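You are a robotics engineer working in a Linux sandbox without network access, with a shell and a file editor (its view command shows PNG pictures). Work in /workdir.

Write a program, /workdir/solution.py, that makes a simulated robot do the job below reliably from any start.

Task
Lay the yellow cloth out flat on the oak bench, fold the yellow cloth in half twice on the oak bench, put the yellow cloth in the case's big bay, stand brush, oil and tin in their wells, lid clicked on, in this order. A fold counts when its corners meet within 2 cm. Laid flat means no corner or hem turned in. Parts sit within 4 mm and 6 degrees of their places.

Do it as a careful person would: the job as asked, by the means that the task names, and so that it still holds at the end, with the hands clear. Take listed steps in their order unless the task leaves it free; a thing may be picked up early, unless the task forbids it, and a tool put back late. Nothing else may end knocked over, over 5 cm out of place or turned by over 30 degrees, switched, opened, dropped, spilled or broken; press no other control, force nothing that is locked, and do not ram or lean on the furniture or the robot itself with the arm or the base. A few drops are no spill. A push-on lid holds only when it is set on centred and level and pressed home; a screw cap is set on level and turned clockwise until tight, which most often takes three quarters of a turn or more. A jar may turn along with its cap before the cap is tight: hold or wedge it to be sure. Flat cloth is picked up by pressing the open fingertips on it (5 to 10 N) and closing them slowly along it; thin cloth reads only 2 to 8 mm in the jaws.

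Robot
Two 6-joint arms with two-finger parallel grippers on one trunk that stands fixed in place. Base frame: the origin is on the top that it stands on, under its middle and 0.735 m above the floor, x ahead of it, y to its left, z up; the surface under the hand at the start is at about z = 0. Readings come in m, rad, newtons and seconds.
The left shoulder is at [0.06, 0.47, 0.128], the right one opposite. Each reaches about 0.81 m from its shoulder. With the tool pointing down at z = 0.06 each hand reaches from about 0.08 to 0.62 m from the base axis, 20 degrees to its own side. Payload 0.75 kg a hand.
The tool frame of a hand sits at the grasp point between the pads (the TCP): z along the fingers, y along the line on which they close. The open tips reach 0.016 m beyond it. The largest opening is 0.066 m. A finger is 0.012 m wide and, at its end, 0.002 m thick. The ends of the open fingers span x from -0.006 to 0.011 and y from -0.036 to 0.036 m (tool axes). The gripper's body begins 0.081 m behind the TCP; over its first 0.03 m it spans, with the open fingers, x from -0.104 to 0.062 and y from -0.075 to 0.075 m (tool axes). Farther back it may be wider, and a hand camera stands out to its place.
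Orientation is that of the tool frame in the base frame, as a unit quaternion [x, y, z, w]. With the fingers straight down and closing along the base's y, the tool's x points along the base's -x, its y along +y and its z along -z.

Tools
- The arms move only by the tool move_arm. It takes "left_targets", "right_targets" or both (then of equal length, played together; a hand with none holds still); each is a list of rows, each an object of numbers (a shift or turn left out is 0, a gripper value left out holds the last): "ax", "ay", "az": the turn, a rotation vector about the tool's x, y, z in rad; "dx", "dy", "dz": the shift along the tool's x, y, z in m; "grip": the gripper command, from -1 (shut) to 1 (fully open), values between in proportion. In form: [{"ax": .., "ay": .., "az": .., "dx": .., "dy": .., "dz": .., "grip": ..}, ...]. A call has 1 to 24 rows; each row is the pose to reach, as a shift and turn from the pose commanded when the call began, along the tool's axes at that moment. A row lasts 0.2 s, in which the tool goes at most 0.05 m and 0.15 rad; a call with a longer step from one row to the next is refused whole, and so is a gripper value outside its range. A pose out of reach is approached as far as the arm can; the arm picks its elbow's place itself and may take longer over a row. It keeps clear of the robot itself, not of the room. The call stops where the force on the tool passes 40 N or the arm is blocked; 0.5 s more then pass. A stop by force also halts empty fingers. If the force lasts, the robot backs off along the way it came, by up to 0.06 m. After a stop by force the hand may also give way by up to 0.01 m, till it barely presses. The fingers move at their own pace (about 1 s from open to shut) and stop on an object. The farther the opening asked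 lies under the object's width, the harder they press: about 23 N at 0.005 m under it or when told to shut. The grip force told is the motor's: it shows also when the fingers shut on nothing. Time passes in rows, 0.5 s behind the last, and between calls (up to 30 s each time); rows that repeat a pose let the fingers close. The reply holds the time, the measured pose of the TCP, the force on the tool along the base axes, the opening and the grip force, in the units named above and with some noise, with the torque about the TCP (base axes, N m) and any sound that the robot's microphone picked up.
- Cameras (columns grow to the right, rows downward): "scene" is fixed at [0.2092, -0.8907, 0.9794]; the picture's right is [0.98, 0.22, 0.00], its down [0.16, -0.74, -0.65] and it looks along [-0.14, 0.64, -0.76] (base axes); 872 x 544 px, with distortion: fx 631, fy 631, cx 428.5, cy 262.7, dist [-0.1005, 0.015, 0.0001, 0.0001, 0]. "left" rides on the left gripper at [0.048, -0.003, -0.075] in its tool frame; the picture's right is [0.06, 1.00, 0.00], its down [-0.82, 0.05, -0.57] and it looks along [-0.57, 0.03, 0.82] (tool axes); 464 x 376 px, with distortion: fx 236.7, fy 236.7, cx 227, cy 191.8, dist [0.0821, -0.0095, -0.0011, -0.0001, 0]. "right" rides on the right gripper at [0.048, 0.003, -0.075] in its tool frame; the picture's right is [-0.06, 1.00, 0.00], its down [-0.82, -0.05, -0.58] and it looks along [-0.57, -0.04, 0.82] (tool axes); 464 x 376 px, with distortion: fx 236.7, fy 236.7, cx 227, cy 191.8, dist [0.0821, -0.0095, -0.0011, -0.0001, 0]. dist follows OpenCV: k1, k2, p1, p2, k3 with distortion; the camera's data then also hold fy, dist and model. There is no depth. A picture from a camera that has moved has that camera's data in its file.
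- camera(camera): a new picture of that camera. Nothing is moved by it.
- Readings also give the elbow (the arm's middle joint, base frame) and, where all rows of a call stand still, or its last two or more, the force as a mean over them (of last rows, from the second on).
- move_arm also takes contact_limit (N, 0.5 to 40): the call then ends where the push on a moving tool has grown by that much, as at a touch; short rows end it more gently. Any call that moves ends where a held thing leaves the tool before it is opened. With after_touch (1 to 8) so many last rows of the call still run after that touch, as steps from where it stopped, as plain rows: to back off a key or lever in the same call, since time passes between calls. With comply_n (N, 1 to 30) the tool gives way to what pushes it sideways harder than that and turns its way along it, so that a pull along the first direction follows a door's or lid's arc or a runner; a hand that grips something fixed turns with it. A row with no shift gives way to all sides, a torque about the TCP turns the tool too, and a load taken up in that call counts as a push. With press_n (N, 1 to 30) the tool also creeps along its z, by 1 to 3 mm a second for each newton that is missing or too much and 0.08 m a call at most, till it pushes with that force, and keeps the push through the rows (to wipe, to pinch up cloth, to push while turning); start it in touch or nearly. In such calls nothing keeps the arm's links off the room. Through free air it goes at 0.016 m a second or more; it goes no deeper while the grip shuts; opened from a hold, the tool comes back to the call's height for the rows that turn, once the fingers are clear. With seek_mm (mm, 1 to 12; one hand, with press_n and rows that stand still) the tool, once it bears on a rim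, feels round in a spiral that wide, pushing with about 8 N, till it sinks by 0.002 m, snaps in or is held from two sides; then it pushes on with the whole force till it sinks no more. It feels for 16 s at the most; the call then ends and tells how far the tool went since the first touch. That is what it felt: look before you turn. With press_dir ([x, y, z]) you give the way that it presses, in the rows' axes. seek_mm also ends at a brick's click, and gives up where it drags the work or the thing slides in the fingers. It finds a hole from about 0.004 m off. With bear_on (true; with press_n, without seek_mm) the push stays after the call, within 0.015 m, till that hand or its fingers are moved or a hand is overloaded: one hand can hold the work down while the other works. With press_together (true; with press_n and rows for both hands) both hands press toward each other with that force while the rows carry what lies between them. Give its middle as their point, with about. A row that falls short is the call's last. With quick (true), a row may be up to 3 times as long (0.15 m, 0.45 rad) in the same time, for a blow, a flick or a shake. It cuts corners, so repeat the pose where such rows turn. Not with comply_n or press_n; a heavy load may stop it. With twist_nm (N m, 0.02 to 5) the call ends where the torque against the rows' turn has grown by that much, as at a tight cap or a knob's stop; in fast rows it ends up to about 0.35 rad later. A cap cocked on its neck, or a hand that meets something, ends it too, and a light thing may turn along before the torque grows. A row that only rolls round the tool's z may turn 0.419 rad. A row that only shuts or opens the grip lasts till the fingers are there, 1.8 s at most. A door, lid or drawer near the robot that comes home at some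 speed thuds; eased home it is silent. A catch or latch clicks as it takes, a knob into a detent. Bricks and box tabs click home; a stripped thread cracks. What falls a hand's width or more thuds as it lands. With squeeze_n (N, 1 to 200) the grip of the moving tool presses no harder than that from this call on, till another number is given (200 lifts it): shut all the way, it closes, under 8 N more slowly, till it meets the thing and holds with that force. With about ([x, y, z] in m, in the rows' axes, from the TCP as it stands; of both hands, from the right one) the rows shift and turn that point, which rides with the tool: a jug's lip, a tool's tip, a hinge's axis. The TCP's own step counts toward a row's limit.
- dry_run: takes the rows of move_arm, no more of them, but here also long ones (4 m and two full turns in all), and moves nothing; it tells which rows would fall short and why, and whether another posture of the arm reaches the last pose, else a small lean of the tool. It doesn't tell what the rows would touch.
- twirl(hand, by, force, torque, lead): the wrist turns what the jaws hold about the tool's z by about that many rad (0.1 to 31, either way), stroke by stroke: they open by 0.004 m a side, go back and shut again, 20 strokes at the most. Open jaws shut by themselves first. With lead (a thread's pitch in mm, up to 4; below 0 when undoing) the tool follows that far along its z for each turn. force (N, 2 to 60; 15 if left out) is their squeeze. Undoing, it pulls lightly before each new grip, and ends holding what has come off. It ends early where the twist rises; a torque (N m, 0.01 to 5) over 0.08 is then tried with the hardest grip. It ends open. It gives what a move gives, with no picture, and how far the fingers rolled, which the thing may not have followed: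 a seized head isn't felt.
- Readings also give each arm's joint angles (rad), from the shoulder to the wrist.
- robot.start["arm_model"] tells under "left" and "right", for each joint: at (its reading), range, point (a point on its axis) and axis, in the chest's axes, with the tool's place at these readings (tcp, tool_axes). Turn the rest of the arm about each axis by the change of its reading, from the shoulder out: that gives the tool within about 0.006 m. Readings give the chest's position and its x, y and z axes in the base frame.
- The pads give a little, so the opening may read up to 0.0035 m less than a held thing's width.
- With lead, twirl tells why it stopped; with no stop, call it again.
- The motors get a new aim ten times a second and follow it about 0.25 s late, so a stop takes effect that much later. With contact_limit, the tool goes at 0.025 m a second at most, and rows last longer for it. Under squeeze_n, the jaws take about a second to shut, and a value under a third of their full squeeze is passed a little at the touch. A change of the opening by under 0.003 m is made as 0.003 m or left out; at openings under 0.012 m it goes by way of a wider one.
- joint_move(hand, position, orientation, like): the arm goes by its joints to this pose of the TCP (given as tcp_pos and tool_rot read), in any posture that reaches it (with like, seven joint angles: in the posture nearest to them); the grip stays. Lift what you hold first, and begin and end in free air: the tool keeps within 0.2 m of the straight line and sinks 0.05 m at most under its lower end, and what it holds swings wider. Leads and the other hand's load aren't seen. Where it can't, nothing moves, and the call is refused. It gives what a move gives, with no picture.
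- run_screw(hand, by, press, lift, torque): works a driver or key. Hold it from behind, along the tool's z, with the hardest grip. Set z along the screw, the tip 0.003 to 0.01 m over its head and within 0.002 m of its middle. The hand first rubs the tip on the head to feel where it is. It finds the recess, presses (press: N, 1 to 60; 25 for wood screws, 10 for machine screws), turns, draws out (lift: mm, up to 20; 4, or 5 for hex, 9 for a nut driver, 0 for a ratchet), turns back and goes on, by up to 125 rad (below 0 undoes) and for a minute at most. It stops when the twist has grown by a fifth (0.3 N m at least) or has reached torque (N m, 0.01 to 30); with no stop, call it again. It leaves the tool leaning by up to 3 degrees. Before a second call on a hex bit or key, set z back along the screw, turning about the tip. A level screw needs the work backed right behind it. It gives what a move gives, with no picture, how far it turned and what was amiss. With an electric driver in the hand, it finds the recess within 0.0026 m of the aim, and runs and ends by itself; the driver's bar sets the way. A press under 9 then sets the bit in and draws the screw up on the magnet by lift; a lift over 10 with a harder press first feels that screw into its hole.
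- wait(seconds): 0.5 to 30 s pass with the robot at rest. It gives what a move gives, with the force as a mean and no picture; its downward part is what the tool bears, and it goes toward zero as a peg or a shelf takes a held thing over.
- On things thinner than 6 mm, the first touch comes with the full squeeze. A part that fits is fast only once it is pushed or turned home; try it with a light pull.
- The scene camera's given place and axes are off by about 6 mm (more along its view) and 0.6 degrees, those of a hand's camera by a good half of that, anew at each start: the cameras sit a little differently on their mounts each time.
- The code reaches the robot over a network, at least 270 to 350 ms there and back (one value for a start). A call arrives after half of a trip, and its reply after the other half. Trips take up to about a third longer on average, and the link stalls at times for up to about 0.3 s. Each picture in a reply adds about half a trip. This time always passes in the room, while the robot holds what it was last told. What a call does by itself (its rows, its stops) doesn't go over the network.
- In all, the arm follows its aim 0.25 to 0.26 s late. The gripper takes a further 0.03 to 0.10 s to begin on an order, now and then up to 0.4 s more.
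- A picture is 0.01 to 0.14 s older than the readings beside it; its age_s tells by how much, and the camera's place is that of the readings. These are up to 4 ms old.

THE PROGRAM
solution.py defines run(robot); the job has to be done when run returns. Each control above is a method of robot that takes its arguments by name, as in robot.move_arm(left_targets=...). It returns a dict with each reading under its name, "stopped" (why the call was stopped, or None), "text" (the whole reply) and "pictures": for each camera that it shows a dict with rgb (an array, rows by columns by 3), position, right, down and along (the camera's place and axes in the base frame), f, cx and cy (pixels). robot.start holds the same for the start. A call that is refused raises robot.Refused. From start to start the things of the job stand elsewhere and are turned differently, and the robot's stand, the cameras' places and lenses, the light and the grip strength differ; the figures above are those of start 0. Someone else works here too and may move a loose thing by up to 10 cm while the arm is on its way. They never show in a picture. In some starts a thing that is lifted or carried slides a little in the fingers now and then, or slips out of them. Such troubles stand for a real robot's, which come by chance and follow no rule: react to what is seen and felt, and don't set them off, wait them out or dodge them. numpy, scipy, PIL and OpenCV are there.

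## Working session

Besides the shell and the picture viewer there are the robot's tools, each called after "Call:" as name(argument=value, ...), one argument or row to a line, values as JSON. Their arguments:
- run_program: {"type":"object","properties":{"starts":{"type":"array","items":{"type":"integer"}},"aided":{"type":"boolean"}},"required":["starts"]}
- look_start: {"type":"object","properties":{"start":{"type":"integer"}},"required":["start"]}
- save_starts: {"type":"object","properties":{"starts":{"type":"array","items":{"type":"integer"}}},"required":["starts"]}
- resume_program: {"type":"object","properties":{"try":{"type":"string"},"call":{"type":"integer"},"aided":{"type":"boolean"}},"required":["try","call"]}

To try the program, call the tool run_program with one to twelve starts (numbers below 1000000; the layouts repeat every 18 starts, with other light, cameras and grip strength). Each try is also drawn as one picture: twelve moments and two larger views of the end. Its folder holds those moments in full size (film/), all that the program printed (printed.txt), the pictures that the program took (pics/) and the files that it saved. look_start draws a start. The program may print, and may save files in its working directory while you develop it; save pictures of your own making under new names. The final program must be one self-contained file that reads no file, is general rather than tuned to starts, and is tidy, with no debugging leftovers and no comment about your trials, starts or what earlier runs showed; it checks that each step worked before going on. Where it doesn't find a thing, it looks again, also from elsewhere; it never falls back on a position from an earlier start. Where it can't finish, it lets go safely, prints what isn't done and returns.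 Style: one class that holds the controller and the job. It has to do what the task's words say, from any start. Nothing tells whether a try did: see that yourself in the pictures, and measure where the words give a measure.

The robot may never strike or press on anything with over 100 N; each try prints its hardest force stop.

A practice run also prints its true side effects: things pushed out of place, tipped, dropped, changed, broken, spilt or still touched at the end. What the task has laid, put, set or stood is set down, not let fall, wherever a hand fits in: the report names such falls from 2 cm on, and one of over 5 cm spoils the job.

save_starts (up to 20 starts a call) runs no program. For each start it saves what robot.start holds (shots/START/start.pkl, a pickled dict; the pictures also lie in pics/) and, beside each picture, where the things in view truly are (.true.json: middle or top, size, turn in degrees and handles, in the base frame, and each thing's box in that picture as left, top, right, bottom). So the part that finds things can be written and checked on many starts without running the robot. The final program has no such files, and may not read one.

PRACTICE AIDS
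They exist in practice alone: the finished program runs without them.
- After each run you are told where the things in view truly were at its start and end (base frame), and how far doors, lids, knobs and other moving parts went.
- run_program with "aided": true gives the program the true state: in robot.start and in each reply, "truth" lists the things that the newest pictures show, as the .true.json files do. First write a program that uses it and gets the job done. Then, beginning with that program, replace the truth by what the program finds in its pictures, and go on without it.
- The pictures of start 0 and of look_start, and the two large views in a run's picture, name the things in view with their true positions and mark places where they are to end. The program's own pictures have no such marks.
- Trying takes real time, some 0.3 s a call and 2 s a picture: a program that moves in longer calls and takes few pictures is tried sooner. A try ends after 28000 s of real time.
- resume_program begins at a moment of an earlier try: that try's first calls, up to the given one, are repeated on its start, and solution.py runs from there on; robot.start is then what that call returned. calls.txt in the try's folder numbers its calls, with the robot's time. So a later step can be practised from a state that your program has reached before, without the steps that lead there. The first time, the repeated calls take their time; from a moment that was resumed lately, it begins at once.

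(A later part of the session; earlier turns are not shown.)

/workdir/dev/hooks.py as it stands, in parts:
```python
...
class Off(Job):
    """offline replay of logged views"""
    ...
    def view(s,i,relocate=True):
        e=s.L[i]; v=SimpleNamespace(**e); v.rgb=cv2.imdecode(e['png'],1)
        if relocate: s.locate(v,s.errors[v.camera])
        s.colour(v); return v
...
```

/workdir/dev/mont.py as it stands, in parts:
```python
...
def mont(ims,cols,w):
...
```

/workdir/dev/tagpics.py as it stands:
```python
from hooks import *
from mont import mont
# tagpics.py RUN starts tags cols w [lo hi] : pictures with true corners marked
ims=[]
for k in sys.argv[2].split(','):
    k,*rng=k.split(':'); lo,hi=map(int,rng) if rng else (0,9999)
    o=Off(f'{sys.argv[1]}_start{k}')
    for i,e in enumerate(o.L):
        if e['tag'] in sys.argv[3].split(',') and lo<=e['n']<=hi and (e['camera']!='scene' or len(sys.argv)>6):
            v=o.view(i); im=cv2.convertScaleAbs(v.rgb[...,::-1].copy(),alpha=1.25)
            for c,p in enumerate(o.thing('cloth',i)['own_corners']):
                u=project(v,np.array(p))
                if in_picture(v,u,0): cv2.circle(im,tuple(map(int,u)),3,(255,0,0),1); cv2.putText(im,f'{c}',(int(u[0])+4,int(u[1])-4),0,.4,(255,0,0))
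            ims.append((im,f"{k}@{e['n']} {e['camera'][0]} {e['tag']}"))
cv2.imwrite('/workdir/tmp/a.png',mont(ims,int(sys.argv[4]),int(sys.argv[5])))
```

```bash
cd /workdir/dev; cat parts/10_motion.py
```

```text
class Job:
    """The controller and the job."""

    def __init__(self, robot):
        self.robot = robot
        self.reading = robot.start
        self.arms = {hand: self.describe_arm(hand) for hand in HANDS}
        self.errors = {"left": np.zeros(15), "right": np.zeros(15), "scene": np.zeros(6)}
        self.sightings = []
        self.wood = {}
        self.case = None
        self.cloth = None
        self.feet = {}
        self.packed = []
        self.heap = None
        self.retry = False
        self.heard = ""
        self.missed = []
        self.chance = np.random.default_rng(0)
        self.last_round = SimpleNamespace(points=[], edge=False, area=0.0)
        self.floor = dict.fromkeys(HANDS, 0.0)

    # ------------------------------------------------------------------ kinematics

    def describe_arm(self, hand):
        """Link sizes, joint ranges, camera mount and command state of one arm."""
        model = self.robot.start["arm_model"][hand]
        points = np.array(model["point"])
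        sense = np.sign(model["axis"][0][2])
        upper = points[3] - points[1]
        crank = np.arcsin(upper[:2] @ along(sense * model["at"][0]) / norm(upper)) - model["at"][1]
        zero = np.array([0, crank, -crank, 0, 0, 0])
        position, rotation = self.read_tool(hand)
        picture = self.robot.start["pictures"][hand]
        camera_axes = np.column_stack([picture["right"], picture["down"], picture["along"]])
        return SimpleNamespace(
            shoulder=points[1] + self.robot.start["chest position"],
            links=(norm(upper), norm(points[5] - points[3]), norm(model["tcp"] - points[5])),
            signs=np.array([sense, 1, 1, sense, 1, sense]),
            zero=zero,
            limits=np.array(model["range"])[[0, 1, 3, 4, 5, 6]] + zero[:, None],
            mount=(rotation.T @ (picture["position"] - position), turn(turn_of(rotation.T @ camera_axes))),
            command=(position, rotation),
            drift=np.zeros(6),
            goal=None,
        )

    def read_tool(self, hand):
        rotation = Rotation.from_quat(self.reading[f"{hand}_tool_rot"]).as_matrix()
        return np.array(self.reading[f"{hand}_tcp_pos"]), rotation

    def forward(self, hand, angles):
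        """TCP pose at these joint angles."""
        arm = self.arms[hand]
        waist = about_z(angles[0])
        upper, fore = waist @ about_y(angles[1]), waist @ about_y(angles[1] + angles[2])
        tool = fore @ about_z(angles[3]) @ about_y(angles[4]) @ about_z(angles[5])
        return arm.shoulder + np.column_stack([upper[:, 2], fore[:, 2], tool[:, 2]]) @ arm.links, tool

    def inverse(self, hand, position, rotation):
        """Joint angles for a TCP pose, elbow up and wrist unflipped."""
        arm = self.arms[hand]
        upper, fore, tool = arm.links
        wrist = position - tool * rotation[:, 2] - arm.shoulder
        waist = heading(wrist)
        elbow = np.arccos(np.clip((wrist @ wrist - upper**2 - fore**2) / (2 * upper * fore), -1, 1))
        lift = np.arctan2(norm(wrist[:2]), wrist[2]) - np.arctan2(fore * np.sin(elbow), upper + fore * np.cos(elbow))
        rest = (about_z(waist) @ about_y(lift + elbow)).T @ rotation
        return np.array([waist, lift, elbow, np.arctan2(rest[1, 2], rest[0, 2]),
                         np.arccos(np.clip(rest[2, 2], -1, 1)), np.arctan2(rest[2, 1], -rest[2, 0])])

    def true_tool(self, hand, angles, errors):
        position, rotation = self.forward(hand, angles + errors[:6])
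        return position + errors[6:9], rotation

    def pose(self, hand):
        """True pose of the fingertips."""
        position, rotation = self.true_tool(hand, self.inverse(hand, *self.read_tool(hand)), self.errors[hand])
        return position + rotation @ TIP, rotation

    def angles_for(self, hand, tip, rotation):
        """Joint readings at which the fingertips truly have this pose."""
        errors = self.errors[hand]
        return self.inverse(hand, tip - rotation @ TIP - errors[6:9], rotation) - errors[:6]

    def slack(self, hand, tip, rotation):
        """How far (rad) this pose keeps the joints from their ends, the arm from a stretch, the elbow from the room."""
        arm = self.arms[hand]
        angles = self.angles_for(hand, tip, rotation)
        elbow = arm.shoulder[1] + arm.links[0] * np.sin(angles[0]) * np.sin(angles[1])
        return min((angles - arm.limits[:, 0]).min(), (arm.limits[:, 1] - angles).min(),
                   angles[2] - 0.3, angles[4] - 0.2, 1.7 - abs(angles[3]), (ELBOW_LIMIT - elbow) / arm.links[0] + 0.05)

    def reachable(self, hand, tip, rotation, margin=0.1):
        """This rotation, leant to or from the shoulder as far as the arm needs it to hold the fingertips there."""
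        axis = np.cross(unit(at(np.asarray(tip)[:2] - SHOULDERS[hand], 0.0)), UP)
        best = (-np.inf, rotation)
        for lean, side in product(np.arange(0, 1.0, 0.05), (1, -1)):
            leant = turn(side * lean * axis) @ rotation
            best = max(best, (self.slack(hand, tip, leant), leant), key=lambda entry: entry[0])
            if best[0] > margin:
                break
        return best[1]

    def upright(self, hand, tip, yaw, lean=(0.0, 0.0)):
        """Fingers as nearly down as the arm can hold them there."""
        return self.reachable(hand, tip, hand_down(yaw, lean))

    def opening(self, hand):
        return self.reading[f"{hand}_opening"]

    # ------------------------------------------------------------------ motion

    def call(self, control, **arguments):
        reply = getattr(self.robot, control)(**arguments)
        if "left_tcp_pos" in reply:
            self.reading = reply
            self.heard += reply["text"].partition("heard:")[2]
        return reply

    def between(self, hand, start, end, count):
        """`count` poses on the straight way from one pose to another; big turns follow the joints."""
        first, last = self.angles_for(hand, *start), self.angles_for(hand, *end)
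        change = turn_of(start[1].T @ end[1])
        poses = []
        for share in np.arange(1, count + 1) / count:
            if abs(last[5] - first[5]) > 2.0 or norm(change) > 2.0:
                rotation = self.true_tool(hand, first + share * (last - first), self.errors[hand])[1]
            else:
                rotation = start[1] @ turn(share * change)
            poses.append((start[0] + share * (end[0] - start[0]), rotation))
        return poses

    def rows_needed(self, hand, start, end, step):
        rotations = [start[1]] + [rotation for _, rotation in self.between(hand, start, end, 6)]
        sweep = 6 * max(norm(turn_of(a.T @ b)) for a, b in zip(rotations, rotations[1:]))
        return max(1, int(np.ceil(max(norm(end[0] - start[0]) / step, sweep / 0.125))))

    def command_for(self, hand, angles, before):
        """Pose to command so that the soft joints, coming from `before`, end at `angles`."""
        arm = self.arms[hand]
        arm.drift = np.clip(arm.drift + (angles - before) / 0.004, -1, 1)
        out = np.sin(angles[1])
        sag = np.array([0, 0.013 + 0.014 * out, 0.007, 0, 0, 0])
        friction = np.array([0.002, 0.011 + 0.007 * out, 0.005, 0.001, 0.002, 0.002])
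        return self.forward(hand, angles - sag + friction * arm.drift)

    def move(self, ways, step=0.04, free=True, **options):
        """Take the hands together through waypoints: {hand: [(tip, rotation[, opening]), ...]}.

        `free` says that nothing holds the hands back (or along which axes): what they end off by is fed into the next move.
        Returns why the move stopped early, or None.
        """
        poses = {hand: [self.pose(hand)] for hand in ways}
        openings = {hand: [] for hand in ways}
        for points in zip(*ways.values()):
            ends = {hand: (np.asarray(point[0], float), point[1]) for hand, point in zip(ways, points)}
            count = max(self.rows_needed(hand, poses[hand][-1], ends[hand], step) for hand in ways)
            for hand, point in zip(ways, points):
                poses[hand] += self.between(hand, poses[hand][-1], ends[hand], count)
                openings[hand] += [point[2] if len(point) > 2 else None] * count
        commands = {}
        for hand in ways:
            angles = [self.angles_for(hand, *pose) for pose in poses[hand]]
            commands[hand] = [(*self.command_for(hand, now, before), opening)
                              for before, now, opening in zip(angles, angles[1:], openings[hand])]
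            self.arms[hand].goal = poses[hand][-1]
        stopped = self.send(commands, **options)
        if not stopped:
            for hand in ways:
                arm = self.arms[hand]
                off = (self.pose(hand)[0] - arm.goal[0]) * free
                if norm(off) < 0.03:
                    arm.command = (arm.command[0] + 0.7 * off, arm.command[1])
        return stopped

    def send(self, commands, **options):
        """Play commanded TCP poses {hand: [(position, rotation, opening), ...]} as rows of move_arm."""
        rows = {hand: [] for hand in commands}
        last = {hand: self.arms[hand].command for hand in commands}
        for targets in zip(*commands.values()):
            changes = {hand: (target[0] - last[hand][0], turn_of(last[hand][1].T @ target[1]))
                       for hand, target in zip(commands, targets)}
            count = max(int(max(norm(shift) / 0.048, norm(spin) / 0.145)) + 1 for shift, spin in changes.values())
            for hand, target in zip(commands, targets):
                shift, spin = changes[hand]
                rows[hand] += [(last[hand][0] + shift * k / count, last[hand][1] @ turn(spin * k / count), target[2])
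                               for k in range(1, count + 1)]
                last[hand] = target[:2]
        total = len(next(iter(rows.values())))
        size = int(np.ceil(total / np.ceil(total / 22)))
        for first in range(0, total, size):
            part = {hand: rows[hand][first:first + size] for hand in rows}
            reply = self.call("move_arm", **options,
                              **{f"{hand}_targets": [self.row(hand, *row) for row in part[hand]] for hand in part})
            for hand in part:
                self.track_command(hand, part[hand], reply)
            if reply["stopped"] or "hand out of reach" in reply["text"]:
                return reply["stopped"] or "out of reach"
        return None

    def row(self, hand, position, rotation, opening):
        origin, axes = self.arms[hand].command
        values = np.r_[axes.T @ (position - origin), turn_of(axes.T @ rotation)]
        row = dict(zip(("dx", "dy", "dz", "ax", "ay", "az"), values.tolist()))
        if opening is not None:
            row["grip"] = float(np.clip(2 * opening / OPEN - 1, -1, 1))
        return row

    def track_command(self, hand, rows, reply):
        """Keep track of the commanded pose, which the readings do not tell."""
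        arm = self.arms[hand]
        if f"{hand} hand out of reach" in reply["text"]:
            arm.command = self.read_tool(hand)
        elif reply["stopped"]:
            position, rotation = self.read_tool(hand)
            corners = [arm.command] + [row[:2] for row in rows]
            passed = [(a[0] + share * (b[0] - a[0]), a[1] @ turn(share * turn_of(a[1].T @ b[1])))
                      for a, b in zip(corners, corners[1:]) for share in np.linspace(0, 1, 9)]
            nearest = min(passed, key=lambda pose: norm(pose[0] - position) + 0.1 * norm(turn_of(pose[1].T @ rotation)))
            arm.command = nearest if norm(nearest[0] - position) < 0.02 else (position, rotation)
        else:
            arm.command = rows[-1][:2]

    def go(self, hand, *points, **options):
        """One hand through waypoints."""
        return self.move({hand: list(points)}, **options)

    def route(self, hand, start, end, height):
        """Waypoints from one pose to another: up to `height`, round the shoulder, and down."""
        shoulder = SHOULDERS[hand]
        ways = [tip[:2] - shoulder for tip, _ in (start, end)]
        first, last = (np.array([norm(way), heading(way), max(tip[2], height)]) for way, (tip, _) in zip(ways, (start, end)))
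        count = max(1, int(np.ceil(max(norm(ways[1] - ways[0]) / 0.12, abs(last[1] - first[1]) / 0.35))))
        points = []
        for (radius, angle, z), (_, turned) in zip(np.linspace(first, last, count + 1),
                                                   [start] + self.between(hand, start, end, count)):
            point = at(shoulder + radius * along(angle), z)
            points.append((point, self.reachable(hand, point, turned, 0.05)))
        return points[int(start[0][2] > height - 0.005):len(points) - int(end[0][2] > height - 0.005)] + [end]

    def clearance(self, points, spare=None):
        """Least distance of points from the case, the heap of cloth and the things on the bench, but for `spare`.

        A fourth column makes the points balls of that radius.
        """
        points, radii = points[:, :3], points[:, 3:].sum(1)
        gaps = [np.maximum(norm(points[:, :2] - foot[:2]) - THINGS[name].radius, points[:, 2] - foot[2] - THINGS[name].height) - radii
                for name, foot in self.feet.items() if name != spare and (name, spare) != ("tin", "lid")]
        if self.case is not None:
            local = np.abs((points - at(self.case, 0.0)) @ about_z(self.case[2]))
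            outside = (local[:, :2] - CASE_HALF).max(1)
            gaps.append(np.minimum(np.maximum(np.abs(outside + CASE_WALL / 2) - CASE_WALL / 2, points[:, 2] - CASE_RIM),
                                   np.maximum(outside, points[:, 2] - CASE_FLOOR)) - radii)
        if self.heap is not None:
            cells = (points[:, :2] - map_points((0, 0))) * 1000
            gaps.append(np.maximum(np.maximum(sample(self.heap, cells[:, ::-1], 1.0), points[:, 2] - 0.035) - radii, 0.002))
        return min((gap.min() for gap in gaps), default=1.0)

    def things_gap(self, tip, rotation, opening, spare=None):
        """The clearance of a gripper."""
        return min(self.clearance(np.c_[balls(tip, rotation), GRIPPER[:, 3]][1:], spare),
                   self.clearance(finger_points(tip, rotation, opening), spare))

    def way_gap(self, hand, points):
        """Least clearance of a hand, once under way, along these waypoints."""
        there = self.pose(other(hand))
        poses = [self.pose(hand)]
        for point in points:
            poses += self.between(hand, poses[-1], point, 3)
        return min(min(hands_gap(pose, there) - 0.01, room_gap(*pose), self.things_gap(*pose, OPEN),
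                       self.slack(hand, *pose) + 0.01) for pose in poses[1:])

    def travel(self, hand, tip, rotation, opening=None, height=0.14, **options):
        """One hand to a pose, over whatever stands on the bench and round the other hand."""
        start, end = self.pose(hand), (np.asarray(tip, float), rotation)
        way = self.route(hand, start, end, height)
        gap = self.way_gap(hand, way)
        wanted = min(0.012, self.way_gap(hand, [start]), hands_gap(end, self.pose(other(hand))) - 0.01,
                     room_gap(*end), self.things_gap(*end, OPEN)) - 0.003
        for reach, rise, angle in product((0.07, 0.14), (0.02, 0.1), np.arange(8) * np.pi / 4):
            if gap >= wanted:
                break
            shift = at(reach * along(angle), rise)
            leave, arrive = (start[0] + shift, start[1]), (end[0] + shift, end[1])
            for detour in ([leave] + self.route(hand, leave, end, height), self.route(hand, start, arrive, height) + [end]):
                gap, way = max((gap, way), (self.way_gap(hand, detour), detour), key=lambda entry: entry[0])
        if gap < wanted:
            self.note("tight way", hand, round(gap, 3), start[0], end[0], np.min([[hands_gap(p, self.pose(other(hand))), room_gap(*p), self.things_gap(*p, OPEN), self.slack(hand, *p)] for p in way], axis=0), self.angles_for(hand, *start), self.angles_for(hand, *end))
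        return self.go(hand, *[(*point, opening) for point in way], **options)

    def settle(self, *hands, within=0.001, tries=3):
        """Trim the hands onto their goals."""
        for _ in range(tries):
            off = [hand for hand in hands if norm(self.pose(hand)[0] - self.arms[hand].goal[0]) > within]
            if not off:
                return
            self.move({hand: [self.arms[hand].goal] for hand in off})

    def descend(self, hand, depth, step=0.002, push=3.5, trimmed=0.0):
        """Lower a hand from its goal in small steps until it bears with this force, or lags as if it did.

        For the first `trimmed` metres it is steered sideways too.
        """
        tip, rotation = self.arms[hand].goal
        forces, lags = [], []
        for drop in np.arange(step, depth + step / 2, step):
            stopped = self.go(hand, (tip - drop * UP, rotation), free=np.array([1, 1, 0]) * (drop < trimmed))
            forces.append(self.reading[f"{hand}_force"][2])
            lags.append(self.pose(hand)[0][2] - tip[2] + drop)
            friction = np.clip(np.median(forces[:3]), 4.5, 12.0)
            if stopped or forces[-1] > friction + push or lags[-1] > min(lags) + 0.0008 * push:
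                break
        self.note("descend", hand, np.round(forces, 0), np.round(np.array(lags) * 1000, 1)[-4:], self.pose(hand)[0])

    def set_jaws(self, hands, openings, **options):
        """Run the jaws through these openings while the hands keep their commanded poses."""
        return self.send({hand: [(*self.arms[hand].command, opening) for opening in openings] for hand in hands},
                         **options)

    def sync(self, hand):
        """Make the commanded pose known by a joint move to where the hand is."""
        arm = self.arms[hand]
        position, rotation = self.read_tool(hand)
        joints = np.insert((self.inverse(hand, position, rotation) - arm.zero) * arm.signs, 2, 0.0)
        try:
            self.call("joint_move", hand=hand, position=position.tolist(),
                      orientation=Rotation.from_matrix(rotation).as_quat().tolist(), like=joints.tolist())
        except self.robot.Refused:
            pass
        arm.command = (position, rotation)
        arm.goal = self.pose(hand)
```

```bash
cd /workdir/dev; cat parts/60_things_do.py; python3 ev.py 075 | cut -c1-900
```

```text
    # ------------------------------------------------------------------ handling the things

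    def plan_grasp(self, hand, name, goal, yaws=None):
        """How a hand takes a thing and how it is turned at the goal for its foot, the thing staying upright; or None."""
        thing = THINGS[name]
        opening = min(OPEN, thing.width + 0.024)
        plans = []
        for tilt in (0.0, 0.15, -0.15, 0.3, -0.3, 0.45, -0.45):
            ends = []
            for foot, jaws, allowed in ((self.feet[name], opening, None), (goal, thing.width + 0.009, yaws)):
                waist = heading(foot[:2] - SHOULDERS[hand])
                rated = [(-1.0, 0.0)]
                for yaw in waist + np.arange(-2.4, 2.41, 0.2) if allowed is None else waist + wrap(allowed - waist):
                    poses = [(foot + z * UP, hand_down(yaw, tilt * along(yaw))) for z in (thing.hold, 0.105)]
                    if all(self.slack(hand, *pose) > 0.07 and room_gap(*pose) > 0.01 for pose in poses):
                        gap = self.things_gap(*poses[0], jaws, name)
                        rated.append((min(gap, 0.012) - 0.001 * abs(yaw - waist) - 0.003 * self.chance.random() * self.retry, yaw))
                ends.append(max(rated))
            rating = min(ends)[0] - 0.02 * abs(tilt) - 0.005 * self.chance.random() * self.retry
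            if min(ends)[0] > -0.004:
                first, last = (hand_down(yaw, tilt * along(yaw)) for _, yaw in ends)
                plans.append(SimpleNamespace(hand=hand, name=name, rating=rating, yaw=ends[0][1], tilt=tilt,
                                             first=first, last=last, opening=opening))
                if rating > 0.008 - 0.02 * abs(tilt):
                    break
        return max(plans, key=lambda plan: plan.rating, default=None)

    def holds(self, plan):
        return abs(self.opening(plan.hand) - THINGS[plan.name].width + 0.0015) < 0.006

    def grasp(self, plan):
        """Look at a thing, come down on it and close the jaws; says whether they hold it."""
        hand, name = plan.hand, plan.name
        view = self.look_beside(hand, self.feet[name], plan.yaw)
        foot = view and self.sight(view, name, self.feet[name], 0.12)
        if foot is None or norm(foot - self.feet[name]) > 0.015:
            self.feet[name] = self.feet[name] if foot is None else foot
            self.find(name)
            return False
        self.feet[name] = foot
        thing = THINGS[name]
        stopped = (self.travel(hand, foot + 0.105 * UP, plan.first, plan.opening, height=0.105)
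                   or self.go(hand, (foot + (thing.height + 0.01) * UP, plan.first), step=0.02))
        if not stopped:
            self.settle(hand)
            stopped = self.go(hand, (foot + max(thing.hold, 0.012) * UP, plan.first), step=0.005, contact_limit=20)
        if not stopped and thing.hold < 0.012:
            self.descend(hand, 0.02, trimmed=0.007)
            foot = at(foot, min(self.pose(hand)[0][2], foot[2] + 0.007))
            self.go(hand, (foot + thing.hold * UP, plan.first))
        if not stopped and norm(self.pose(hand)[0] - foot - thing.hold * UP) < 0.007:
            self.settle(hand, within=0.0015, tries=1)
            self.st(hand, 'at grasp')
            self.set_jaws([hand], [0.0] * 3, squeeze_n=20)
            tip, rotation = self.pose(hand)
            plan.held = rotation.T @ (foot - tip) * [1, 0, 1]
            self.tt(plan, 'closed')
            if self.holds(plan):
                del self.feet[name]
                return True
        self.release(plan, self.feet[name])
        return False

    def held_foot(self, plan):
        tip, rotation = self.pose(plan.hand)
        return tip + rotation @ plan.held

    def bring(self, plan, foot, **options):
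        """Move the held thing's foot straight to a point."""
        return self.go(plan.hand, (foot - plan.last @ plan.held, plan.last), **options)

    def carry(self, plan, foot):
        """Take the held thing to where its foot is at `foot`, as low as the way allows; says whether it is still held."""
        hand, thing = plan.hand, THINGS[plan.name]
        start, end = self.pose(hand), (foot - plan.last @ plan.held, plan.last)
        first, last = (np.array([norm(way), heading(way)]) for way in (start[0][:2] - SHOULDERS[hand], end[0][:2] - SHOULDERS[hand]))
        count = 2 + int(max(norm(end[0] - start[0]) / 0.02, norm(turn_of(start[1].T @ end[1])) / 0.12))
        rotations = [start[1]] + [rotation for _, rotation in self.between(hand, start, end, count)]
        self.make_room(other(hand), end)
        there, ways = self.pose(other(hand)), []
        for bulge in (0.0, 0.05, -0.05, 0.1, -0.1):
            points, lifts, cost = [], [], 0.02 * abs(bulge)
            for share, rotation in zip(np.linspace(0, 1, count + 1), rotations):
                radius, angle = first + share * (last - first) + [bulge * np.sin(np.pi * share), 0.0]
                tip = at(SHOULDERS[hand] + radius * along(angle), -(rotation @ plan.held)[2])
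                base = edge_ring(tip + rotation @ plan.held, thing.radius + 0.004, 10)[0]
                lowest = 0.012 + 1.5 * self.ground(base).max()
                lifts.append(next((lift for lift in (lowest, 0.045, 0.095) if self.clearance(base + lift * UP) > 0.006
                                   and self.things_gap(tip + lift * UP, rotation, thing.width) > 0.006), 0.095))
                pose = (tip + lifts[-1] * UP, rotation)
                cost += lifts[-1] / count + (min(self.slack(hand, *pose) - 0.03, room_gap(*pose), hands_gap(pose, there)) < 0.008)
                points.append(tip)
            lifts = -minimum_filter1d(-np.array(lifts), 3)
            ways.append((cost, [(tip + lift * UP, rotation) for tip, lift, rotation in zip(points, lifts, rotations)]))
        self.note("carry", [round(c, 3) for c, _ in ways])
        stopped = self.go(hand, *min(ways, key=lambda way: way[0])[1], end, step=0.025)
        self.tt(plan, 'carried')
        if not stopped and self.holds(plan):
            return True
        self.abandon(plan)
        return False

    def release(self, plan, foot):
        """Open the jaws a little and draw the hand up off the thing."""
        thing = THINGS[plan.name]
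        self.set_jaws([plan.hand], [min(OPEN, max(thing.width + 0.01, self.opening(plan.hand)))] * 2, squeeze_n=200)
        tip, rotation = self.pose(plan.hand)
        self.go(plan.hand, *[(at(tip, max(tip[2], z)), rotation) for z in (foot[2] + thing.height + 0.01, 0.11)], step=0.015)
        self.feet[plan.name] = foot

    def abandon(self, plan):
        """Set down what the jaws still hold, right where they are, and look where the thing is."""
        foot = self.held_foot(plan)
        foot[2] = self.ground(foot)
        if self.holds(plan):
            rotation = self.pose(plan.hand)[1]
            self.go(plan.hand, (foot + 0.01 * UP - rotation @ plan.held, rotation), step=0.005, contact_limit=15)
            self.descend(plan.hand, 0.035)
        self.release(plan, foot)
        self.find(plan.name)

    def shift(self, name, spots):
        """Stand a thing on the first of these spots of the bench that is free and that a hand can take it to."""
        others = [foot for known, foot in self.feet.items() if known != name]
        spots = [at(spot, 0.0) for spot in spots]
        spots.sort(key=lambda spot: -min([0.09] + [norm(spot - foot) for foot in others]))
        plans = ((spot, self.plan_grasp(hand, name, spot)) for spot in spots[:6] for hand in HANDS)
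        spot, plan = next(((spot, plan) for spot, plan in plans if plan), (None, None))
        if plan is None:
            raise Unfinished(f"the {name} stands where no hand can take it")
        self.note("shift", name, plan.hand, self.feet[name], spot, round(plan.yaw, 2), plan.tilt, round(plan.rating, 4))
        if self.grasp(plan) and self.carry(plan, spot + 0.012 * UP):
            self.descend(plan.hand, 0.022)
            self.tt(plan, 'down')
            self.release(plan, at(self.held_foot(plan), 0.0))
            self.tt(plan, 'released')

    def clear_bench(self):
        """Move the things that stand in the cloth's way to the left end of the bench."""
        for tries_left in range(11, -1, -1):
            hindering = [name for name, thing in THINGS.items()
                         if -0.3 < self.feet[name][1] < 0.31 + 0.6 * thing.height and name not in self.packed]
            if not hindering:
                break
            if not tries_left:
                raise Unfinished("the things could not be cleared out of the cloth's way")
            if self.heap is None:
                self.park(*HANDS)
                cloth = self.map_cloth([self.look("scene")], 0.01)
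                self.heap = cloth and cv2.distanceTransform(1 - cloth.mask, cv2.DIST_L2, 3) * 0.001
            name = max(hindering, key=lambda name: self.feet[name][1] + THINGS[name].height)
            self.retry = tries_left < 7
            self.shift(name, sorted(STORE_SPOTS, key=lambda spot: norm(spot - self.feet[name][:2]) - 0.7 * spot[1]))
        self.heap, self.retry = None, False

    def place_of(self, name):
        """Where a thing's foot belongs."""
        if name == "lid":
            return self.feet["tin"] + LID_SEAT * UP
        return self.from_case([*WELLS[name][:2], CASE_FLOOR])

    def plan_seat(self, name):
        """The grasp by which the right hand puts a thing in its place; the wide ones go in cornerwise between the walls."""
        turns = np.pi / 4 + np.arange(4) * np.pi / 2 if name in ("tin", "lid") else np.arange(0.0, 2 * np.pi, 0.2)
        return self.plan_grasp("right", name, self.place_of(name), self.case[2] + turns)

    def line_up(self, plan):
        """Where the held thing has to go down, or None.

        It is held a little beyond that place, so that one picture shows its base and, behind it, the rim that it is to meet.
        """
        name = plan.name
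        place = self.place_of(name)
        rim = ((THINGS["tin"].height - LID_SEAT, THINGS["tin"].rims[0][1], 0.05, 1.1, "wax") if name == "lid"
               else (CASE_BLOCK - CASE_FLOOR, WELLS[name][2], 0.05, 1.1, "dark"))
        self.bring(plan, at(place - 0.013 * plan.last[:, 0], 0.042), step=0.01)
        view = self.look(plan.hand)
        foot = self.match(view, THINGS[name].base, around(self.held_foot(plan), 0.006, 0.001), 0.3)
        seen = self.match(view, [rim], around(place, 0.008, 0.001), 0.3)
        self.note("in hand", None if foot is None else ((foot - self.held_foot(plan)) * 1000).round(1), "place", None if seen is None else ((seen - place) * 1000).round(1))
        self.rel(plan, foot, seen)
        if foot is not None:
            tip, rotation = self.pose(plan.hand)
            plan.held = rotation.T @ (foot - tip)
        return seen if self.holds(plan) else None

    def insert(self, plan):
        """Set the held thing into its well, or the lid over the tin, feeling round if it bears on the rim."""
        rim = CASE_FLOOR + THINGS["tin"].height if plan.name == "lid" else CASE_BLOCK
        for offset in ((0, 0), (1, 0), (-1, 0), (0, 1), (0, -1), (2, 0), (-2, 0)):
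            place = self.line_up(plan)
            if place is None:
                break
            self.bring(plan, at(place[:2] + plan.last[:2, :2] @ offset * 0.0015, rim + 0.011), step=0.006)
            self.settle(plan.hand, within=0.0006)
            self.descend(plan.hand, rim + 0.017 - place[2], step=0.0015, trimmed=0.013)
            self.tt(plan, 'lowered')
            if self.holds(plan) and self.held_foot(plan)[2] < (rim + place[2]) / 2 + 0.001:
                return True
            self.bring(plan, at(self.held_foot(plan), rim + 0.012), step=0.008)
        return False

    def in_place(self, plan):
        """Look whether a thing that has been let go hides the red floor of its well, or the lid lies on the tin."""
        name = plan.name
        view = self.look(plan.hand)
        self.follow_case(view, WELLS.get(name, WELLS["tin"]))
        place = self.place_of(name)
        if name == "lid":
            foot = self.match(view, THINGS[name].rims, around(place + 0.002 * UP, 0.012, 0.002), 0.4)
            self.note("in place", name, None if foot is None else ((foot - place) * 1000).round(1))
            return foot is not None and norm((foot - place)[:2]) < 0.005
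        well = project(view, edge_ring(at(place, CASE_BLOCK), 0.6 * WELLS[name][2], 24)[0])
        self.note("well red", sample(view.case_red, well).mean())
        return sample(view.case_red, well).mean() < 0.2

    def click_lid(self, plan):
        """Press the lid home with the shut fingertips, in the middle and then round it; says whether it has snapped on."""
        hand, top = plan.hand, self.place_of("lid") + THINGS["lid"].height * UP
        rotation = self.upright(hand, top, heading(-plan.last[:, 0]))
        self.go(hand, *[(top + 0.06 * UP, rotation, 0.0)] * 3, step=0.015)
        for x, y, push in ((0, 0, 12), (0, 0, 22), (1, 0, 16), (-1, 0, 16), (0, 1, 16), (0, -1, 16)):
            self.go(hand, (top + [0.014 * x, 0.014 * y, 0.012], rotation), step=0.015)
            self.descend(hand, 0.024, step=0.0015, push=push, trimmed=0.006)
            self.tt(plan, 'pressed')
            self.go(hand, (at(self.pose(hand)[0], top[2] + 0.012), rotation), step=0.008)
            if "snap" in self.heard:
                break
        self.go(hand, (top + 0.08 * UP, rotation), step=0.015)
        return "snap" in self.heard

    def seat(self, plan):
        """Take a thing from the bench to its place in the case; says whether it is there."""
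        name = plan.name
        self.park("left")
        self.note("seat", name, self.feet[name], round(plan.yaw, 2), plan.tilt, round(plan.rating, 4), round(heading(-plan.last[:, 0]), 2))
        if not self.grasp(plan):
            return False
        start = self.held_foot(plan)
        if not self.carry(plan, at(self.place_of(name) - 0.013 * plan.last[:, 0], 0.044)):
            return False
        self.heard = ""
        if not self.insert(plan):
            if self.holds(plan):
                self.bring(plan, at(self.held_foot(plan), 0.044), step=0.01)
                plan.last = plan.first
                if not self.carry(plan, at(start, 0.012)):
                    return False
            self.abandon(plan)
            self.find_case()
            return False
        self.release(plan, self.place_of(name))
        self.tt(plan, 'released')
        self.packed.append(name)
        tip, rotation = self.pose(plan.hand)
        back = (tip + rotation[:, 0] * [0.025, 0.025, 0.0], rotation, OPEN)
        self.go(plan.hand, back if room_gap(*back[:2]) > 0.01 else (tip, rotation, OPEN), step=0.01)
        if (self.in_place(plan) or "snap" in self.heard) and (name != "lid" or self.click_lid(plan)):
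            return True
        self.packed.remove(name)
        self.find(name)
        return False

    def pack(self, name):
        """Put a thing in its place in the case, by way of the bench's middle if only the left hand reaches it."""
        for attempt in range(8):
            self.retry = attempt > 2
            plan = self.plan_seat(name)
            if plan is None or abs(plan.tilt) > 0.2 or self.feet[name][2] > 0.0:
                self.shift(name, RELAY_SPOTS)
            elif self.seat(plan):
                return
        raise Unfinished(f"the {name} could not be put in its place")
0 |@7 30 |@40 83 |@77 97 b[2,15,5,18] str2/2 |@112 98 S0 b[0,5,6,3] F:[8,10] |@149 49 S1 str2/2 >[12,21] >[15,21] |@182 46 S1 F:42 |@214 24 S2 slid:41 |@225 25 S2 str3/3 >41 >19 >18 |@262 25 S2 raised:24 in:28 bay:29 |@283 25 S2 IN BAY True
2 |@7 30 |@39 72 |@80 98 b[17,2,16,6] str2/2 |@116 96 S0 b[3,3,7,6] F:[16,6] |@154 51 S1 slid:[16,5] |@167 50 S1 str2/2 >[31,11] >[18,6] |@200 47 FORCED F:40 |@233 25 S2 slid:40 |@242 25 S2 str3/3 >43 >9 >10 |@283 25 S2 raised:9 in:11 bay:11 |@304 26 S2 IN BAY True
3 |@9 28 |@41 46 |@71 76 |@108 97 b[24,8,3,4] str1/1 |@132 95 S0 b[16,7,3,5] F:[11,12] |@166 49 S1 slid:[10,14] |@181 49 S1 str2/2 >[11,34] >[10,26] |@209 46 FORCED F:27 |@242 25 S2 slid:27 |@253 25 S2 str3/3 >32 >27 >27 |@291 25 S2 raised:29 in:39 bay:39 |@313 26 S2 IN BAY True
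4 |@7 26 |@43 50 |@80 88 |@116 99 S0 b[4,14,5,4] str1/1 |@139 97 S0 b[5,12,4,5] F:[4,22] |@177 52 S1 str1/2 >[0,22] |@196 47 FORCED F:46 |@230 28 S2 slid:49 |@241 28 S2 str3/3 >48 >45 >34 |@278 28 S2 raised:39 in:46 bay:45 |@299 27 S2 IN BAY False
10 |@10 31 |@46 86 |@83 98 b[16,1,7,6] str1/1 |@109 97 b[3,2,9,6] |@146 98 S0 b[8,7,6,8] |@161 98 S0 b[8,6,7,4] |@174 98 S0 b[6,7,3,1] F:[9,13] |@212 50 S1 slid:[9,12] |@225 50 S1 str1/2 >[9,13] |@249 47 FORCED F:35 |@283 26 S2 slid:35 |@294 26 S2 str3/3 >37 >17 >18 UNFINISHED time
12 |@7 35 |@43 44 |@73 69 |@105 79 |@135 92 b[18,20,29,14] str2/2 |@169 95 S0 b[3,11,11,8] F:[17,19] |@207 47 S1 str2/2 >[11,32] >[3,25] |@242 45 FORCED F:30 |@276 24 S2 slid:34 |@286 25 S2 str3/3 >32 >41 >43 UNFINISHED time
13 |@10 30 |@48 43 |@86 85 |@121 96 b[5,9,3,18] str1/1 |@143 95 S0 b[3,10,4,11] F:[32,10] |@180 50 S1 str2/2 >[30,9] >[31,6] |@211 45 FORCED F:28 |@245 26 S2 slid:26 |@254 26 S2 str3/3 >27 >30 >29 |@293 26 S2 raised:34 in:49 bay:48 |@314 28 IN BAY False
14 |@10 30 |@59 93 b[2,7,8,15] str1/1 |@79 92 b[2,8,10,4] |@114 97 S0 b[5,9,6,0] F:[5,13] |@148 50 S1 slid:[3,13] |@163 50 S1 str2/2 >[4,21] >[3,18] |@191 46 FORCED F:21 |@225 25 S2 slid:25 |@235 25 S2 str3/3 >24 >20 >18 |@273 25 S2 raised:34 in:50 bay:51 |@294 28 IN BAY False
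15 |@7 34 |@42 39 |@82 86 |@117 89 b[14,1,15,39] |@157 93 b[28,1,45,7] str2/2 |@189 90 b[32,9,43,9] UNFINISHED time
20 |@7 30 |@41 46 |@73 95 b[1,56,10,2] str1/1 |@97 95 b[1,46,9,2] str1/1 |@117 95 b[1,45,9,2] |@152 97 S0 b[2,16,8,6] str1/1 |@175 96 b[0,16,8,6] str1/1 UNFINISHED time
21 |@7 28 |@40 44 |@79 94 b[1,4,8,20] str1/1 |@98 94 b[3,6,18,1] str1/1 |@121 93 b[5,9,9,0] |@157 99 S0 b[1,4,4,8] F:[9,9] |@194 50 S1 str2/2 >[21,4] >[21,3] |@228 46 FORCED F:33 |@263 23 FORCED slid:33 |@273 24 S2 str3/3 >37 >44 >46 UNFINISHED time
22 |@10 26 |@45 47 miss miss |@93 76 |@130 98 S0 b[9,3,6,1] F:[11,6] |@164 50 S1 slid:[11,6] |@180 50 S1 str2/2 >[1,14] >[2,5] |@215 46 FORCED F:24 |@248 25 S2 slid:22 |@259 26 S2 str3/3 >21 >24 >25 |@300 26 S2 UNFINISHED time
```

```bash
cd /workdir/runs; awk -F'[][ ]' '$2>=145 && $2<=190' 075_start10/log.txt | grep -v "pic \|GAPS\|CLOTH\|CHECK" | cut -c1-230; echo; grep -H '  ! \|tight way' 075_start*/log.txt | cut -c1-260; awk -F'[][ ]' '$2>=168 && $2<=180' 075_start15/log.txt | grep -v "pic \|GAPS\|CHECK" | cut -c1-230
```

```text
[146 t=357 rt=835] STATE seen 0 made 0 area 0.098 open 0.98 ([317, 306, 313, 318], 4, [8, 7, 6, 8], [2.4, 2.0, 2.2, 2.0])
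[146 t=357 rt=835] STROKES 0 []
[148 t=361 rt=840] sighted left None
[161 t=388 rt=872] STATE seen 0 made 0 area 0.0981 open 0.98 ([316, 306, 317, 316], 3, [8, 6, 7, 4], [2.5, 2.0, 2.3, 1.7])
[163 t=393 rt=878] sighted left None
[174 t=416 rt=907] STATE seen 0 made 0 area 0.099 open 0.98 ([316, 311, 317, 315], 3, [6, 7, 3, 1], [2.3, 2.2, 2.1, 1.7])
[176 t=420 rt=913] sighted left [0. 0.]
[178 t=427 rt=931] closed left [0.4405 0.1824 0.0024] off [-10.3 -11.6  -5.8] F [9.9, -4.5, 11.4] open 0.0015 33.3
[179 t=429 rt=937] pinch left [0.4587 0.2017] yaw -0.8 tilt 0.0 True 0.0015
[182 t=433 rt=951] sighted right [1. 4.]
[184 t=440 rt=978] closed right [ 0.4363 -0.0879  0.0038] off [-12.3  10.9  -4.4] F [-2.7, -5.1, 7.4] open 0.0019 32.8
[185 t=442 rt=985] pinch right [ 0.4562 -0.1066] yaw 0.78 tilt 0.0 True 0.0019

075_start10/log.txt:[276 t=656 rt=1569]    ! ['left hand out of reach, approached as far as the arm can: row 11 (row 11: the arm is stretched; short by 0.007 m and 0.0 rad)']
075_start12/log.txt:[249 t=587 rt=1490] tight way right 0.005 [ 0.4028 -0.5774  0.2194] [0.1648 0.1598 0.0526] [0.0185 0.011  0.1347 0.3531] [-0.2951  0.2056  1.3523 -0.0048  1.589   0.0039] [ 1.5391  1.0593  0.6531 -0.4161  1.118  -2.2895]
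075_start15/log.txt:[176 t=396 rt=1055]    ! ['stopped in row 2 (right hand): the force on the tool passed its limit at 45 N (the readings are from after the stop); the commanded pose is now the me']
075_start2/log.txt:[206 t=474 rt=1179] tight way right 0.007 [ 0.4041 -0.5769  0.2202] [0.1906 0.162  0.0494] [0.02   0.0255 0.1311 0.3516] [-0.3194  0.2124  1.3316  0.0754  1.622   0.0457] [ 1.4943  1.0662  0.6817 -0.457   1.0881 -2.1084]
075_start2/log.txt:[253 t=582 rt=1571]    ! ['stopped in row 3 (left hand): the held thing left the tool; the commanded pose is now the measured one']
075_start21/log.txt:[244 t=579 rt=1507]    ! ['stopped in row 7 (right hand): the arm was blocked; the commanded pose is now the measured one']
075_start21/log.txt:[286 t=675 rt=1807]    ! ['right hand out of reach, approached as far as the arm can: row 1 (row 1: joint 6 at its end (1 is at the shoulder); short by 0.014 m and 0.07 rad)']
075_start22/log.txt:[57 t=128 rt=384]    ! ['stopped in row 2 (right hand): the held thing left the tool; the commanded pose is now the measured one']
075_start3/log.txt:[298 t=680 rt=1949]    ! ['stopped in row 13 (right hand): the force on the tool passed its limit at 40 N (the readings are from after the stop); the commanded pose is now the m']
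[168 t=373 rt=1014] CLOTH after [[174, 173, 1], [367, 125, 2], [418, -128, 1], [121, -102, 5]] 0.93 0.017
[175 t=395 rt=1051] CLOTH before [[171, 174, 1], [367, 125, 2], [418, -128, 1], [120, -102, 5]] 0.92 0.016
[176 t=396 rt=1055]    ! ['stopped in row 2 (right hand): the force on the tool passed its limit at 45 N (the readings are from after the stop); the commanded pose is now the me']
[177 t=400 rt=1069] stroked, wanted [ 0.0701 -0.1229  0.0048] right [ 0.0786 -0.1202  0.0066] off [-69.  -20.2  -8.2] F [6.3, 8.8, 6.6] open 0.0278 0.7
[177 t=400 rt=1069] CLOTH stroked [[138, 158, 1], [324, 93, 2], [349, -138, 1], [53, -114, 3]] 0.89 0.017
[180 t=405 rt=1081] CLOTH after [[138, 158, 1], [324, 93, 2], [347, -151, 1], [60, -119, 4]] 0.9 0.017
```

```bash
cd /workdir/dev; python3 tagpics.py 075 10:146:176 sight_tip 3 464; awk -F'[][ ]' '$2>=236 && $2<=247' ../runs/075_start21/log.txt | grep -v "pic \|GAPS\|CHECK" | cut -c1-230; awk -F'[][ ]' '$2>=280 && $2<=290' ../runs/075_start21/log.txt | grep -v "pic \|GAPS\|CHECK" | cut -c1-230;  awk -F'[][ ]' '$2>=157 && $2<=177' ../runs/075_start15/log.txt | grep -v "pic \|GAPS\|CHECK" | cut -c1-230; head -30 ../runs/075_start15/calls.txt | tail -3; grep -n "^17[3-7]" ../runs/075_start15/calls.txt | cut -c1-300
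```

```text
[238 t=564 rt=1433] sighted right [4. 1.]
[240 t=571 rt=1459] closed right [0.22   0.1714 0.009 ] off [12.2 -4.3 -0.3] F [0.6, 17.3, 11.7] open 0.002 27.2
[241 t=572 rt=1465] pinch right [0.1982 0.181 ] yaw 4.21 tilt -0.4 True 0.002
[241 t=572 rt=1465] CLOTH taken [[306, 157, 11], [327, -119, 1], [325, -121, 1], [315, 152, 23]] 0.44 0.027
[244 t=579 rt=1507]    ! ['stopped in row 7 (right hand): the arm was blocked; the commanded pose is now the measured one']
[281 t=664 rt=1757] CLOTH before [[175, 36, 15], [153, 28, 1], [154, 31, 1], [179, 14, 21]] 0.24 0.033
[283 t=671 rt=1790] stroked, wanted [0.2704 0.1474 0.0028] left [0.2597 0.1437 0.0086] off [-6.1 78.1 -4.2] F [3.7, -11.7, 3.7] open 0.0281 1.7
[283 t=671 rt=1790] CLOTH stroked [[173, 50, 19], [154, 33, 1], [155, 37, 1], [191, 21, 16]] 0.25 0.027
[286 t=675 rt=1807]    ! ['right hand out of reach, approached as far as the arm can: row 1 (row 1: joint 6 at its end (1 is at the shoulder); short by 0.014 m and 0.07 rad)']
[286 t=675 rt=1807] CLOTH after [[168, 40, 17], [154, 33, 1], [155, 37, 1], [182, 11, 4]] 0.25 0.021
[157 t=347 rt=957] CLOTH survey [[175, 178, 1], [371, 120, 1], [417, -129, 1], [121, -103, 5]] 0.93 0.017
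[157 t=347 rt=957] STATE seen None made 0 area 0.0916 open 0.93 ([318, 307, 289, 318], 29, [28, 1, 45, 7], [2.3, 1.8, 3.1, 2.1])
[157 t=347 rt=957] STROKES 2 [('left', np.float64(0.031)), ('right', np.float64(0.03))]
[163 t=363 rt=983] CLOTH before [[175, 178, 1], [371, 120, 1], [417, -129, 1], [121, -103, 5]] 0.93 0.017
[165 t=369 rt=1000] stroked, wanted [0.4534 0.1879 0.0048] left [0.4424 0.1849 0.0076] off [64.2 17.8 -7.2] F [-10.9, 3.4, 6.6] open 0.028 0.8
[165 t=369 rt=1000] CLOTH stroked [[180, 178, 1], [373, 122, 2], [417, -130, 1], [121, -101, 5]] 0.93 0.019
[168 t=373 rt=1014] CLOTH after [[174, 173, 1], [367, 125, 2], [418, -128, 1], [121, -102, 5]] 0.93 0.017
[175 t=395 rt=1051] CLOTH before [[171, 174, 1], [367, 125, 2], [418, -128, 1], [120, -102, 5]] 0.92 0.016
[176 t=396 rt=1055]    ! ['stopped in row 2 (right hand): the force on the tool passed its limit at 45 N (the readings are from after the stop); the commanded pose is now the me']
[177 t=400 rt=1069] stroked, wanted [ 0.0701 -0.1229  0.0048] right [ 0.0786 -0.1202  0.0066] off [-69.  -20.2  -8.2] F [6.3, 8.8, 6.6] open 0.0278 0.7
[177 t=400 rt=1069] CLOTH stroked [[138, 158, 1], [324, 93, 2], [349, -138, 1], [53, -114, 3]] 0.89 0.017
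28 55.4 s move_arm
29 56.6 s move_arm
30 58.0 s move_arm
173:173 389.4 s move_arm
174:174 394.6 s move_arm
175:175 394.9 s camera
176:176 396.4 s move_arm
177:177 400.4 s move_arm
```

View /workdir/tmp/a.png

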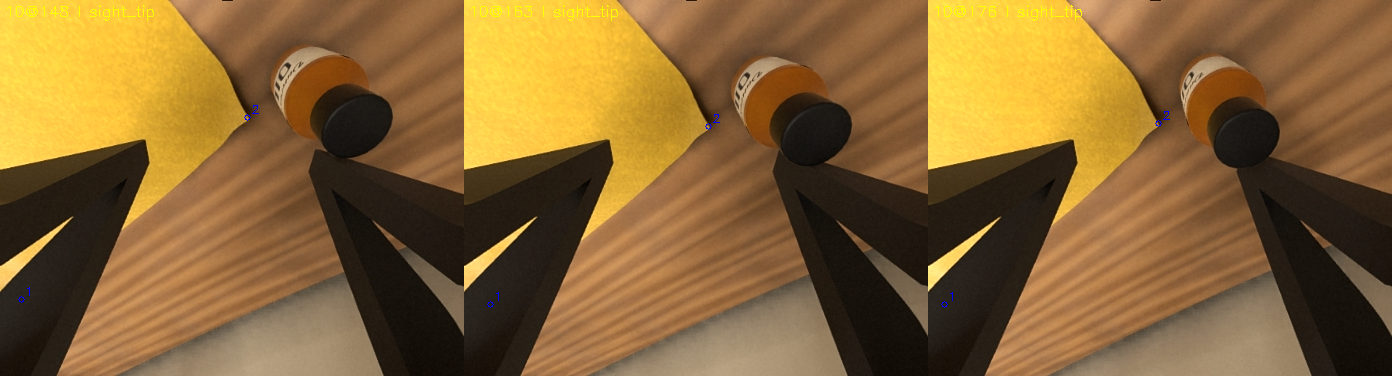

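```bash
cd /workdir/dev; ls ../runs/075_start15 ../runs/075_start15/film | grep -v ck_ | head -40; python3 - <<'E'
from hooks import *
from mont import mont
ims=[]
for run,lo,hi in (('075_start15',174,179),('075_start21',241,247)):
    o=Off(run)
    for i,e in enumerate(o.L):
        if lo<=e['n']<=hi:
            v=o.view(i); ims.append((v.rgb[...,::-1].copy(),f"{run[-2:]}@{e['n']} {e['camera']} {e['tag']}"))
cv2.imwrite('/workdir/tmp/a.png',mont(ims,2,872))
E
grep -n "^24[1-7]" ../runs/075_start21/calls.txt
```

```text
../runs/075_start15:
calls.txt
film
film.png
log.pkl
log.txt
pics
printed.txt
solution.py

../runs/075_start15/film:
00_0s.png
01_25s.png
02_53s.png
03_73s.png
04_101s.png
05_128s.png
06_172s.png
07_218s.png
08_259s.png
09_312s.png
10_405s.png
11_491s.png
241:241 572.1 s move_arm
242:242 572.5 s camera
243:243 577.2 s move_arm
244:244 579.4 s move_arm
245:245 583.9 s move_arm
246:246 586.3 s move_arm
247:247 588.5 s move_arm
```

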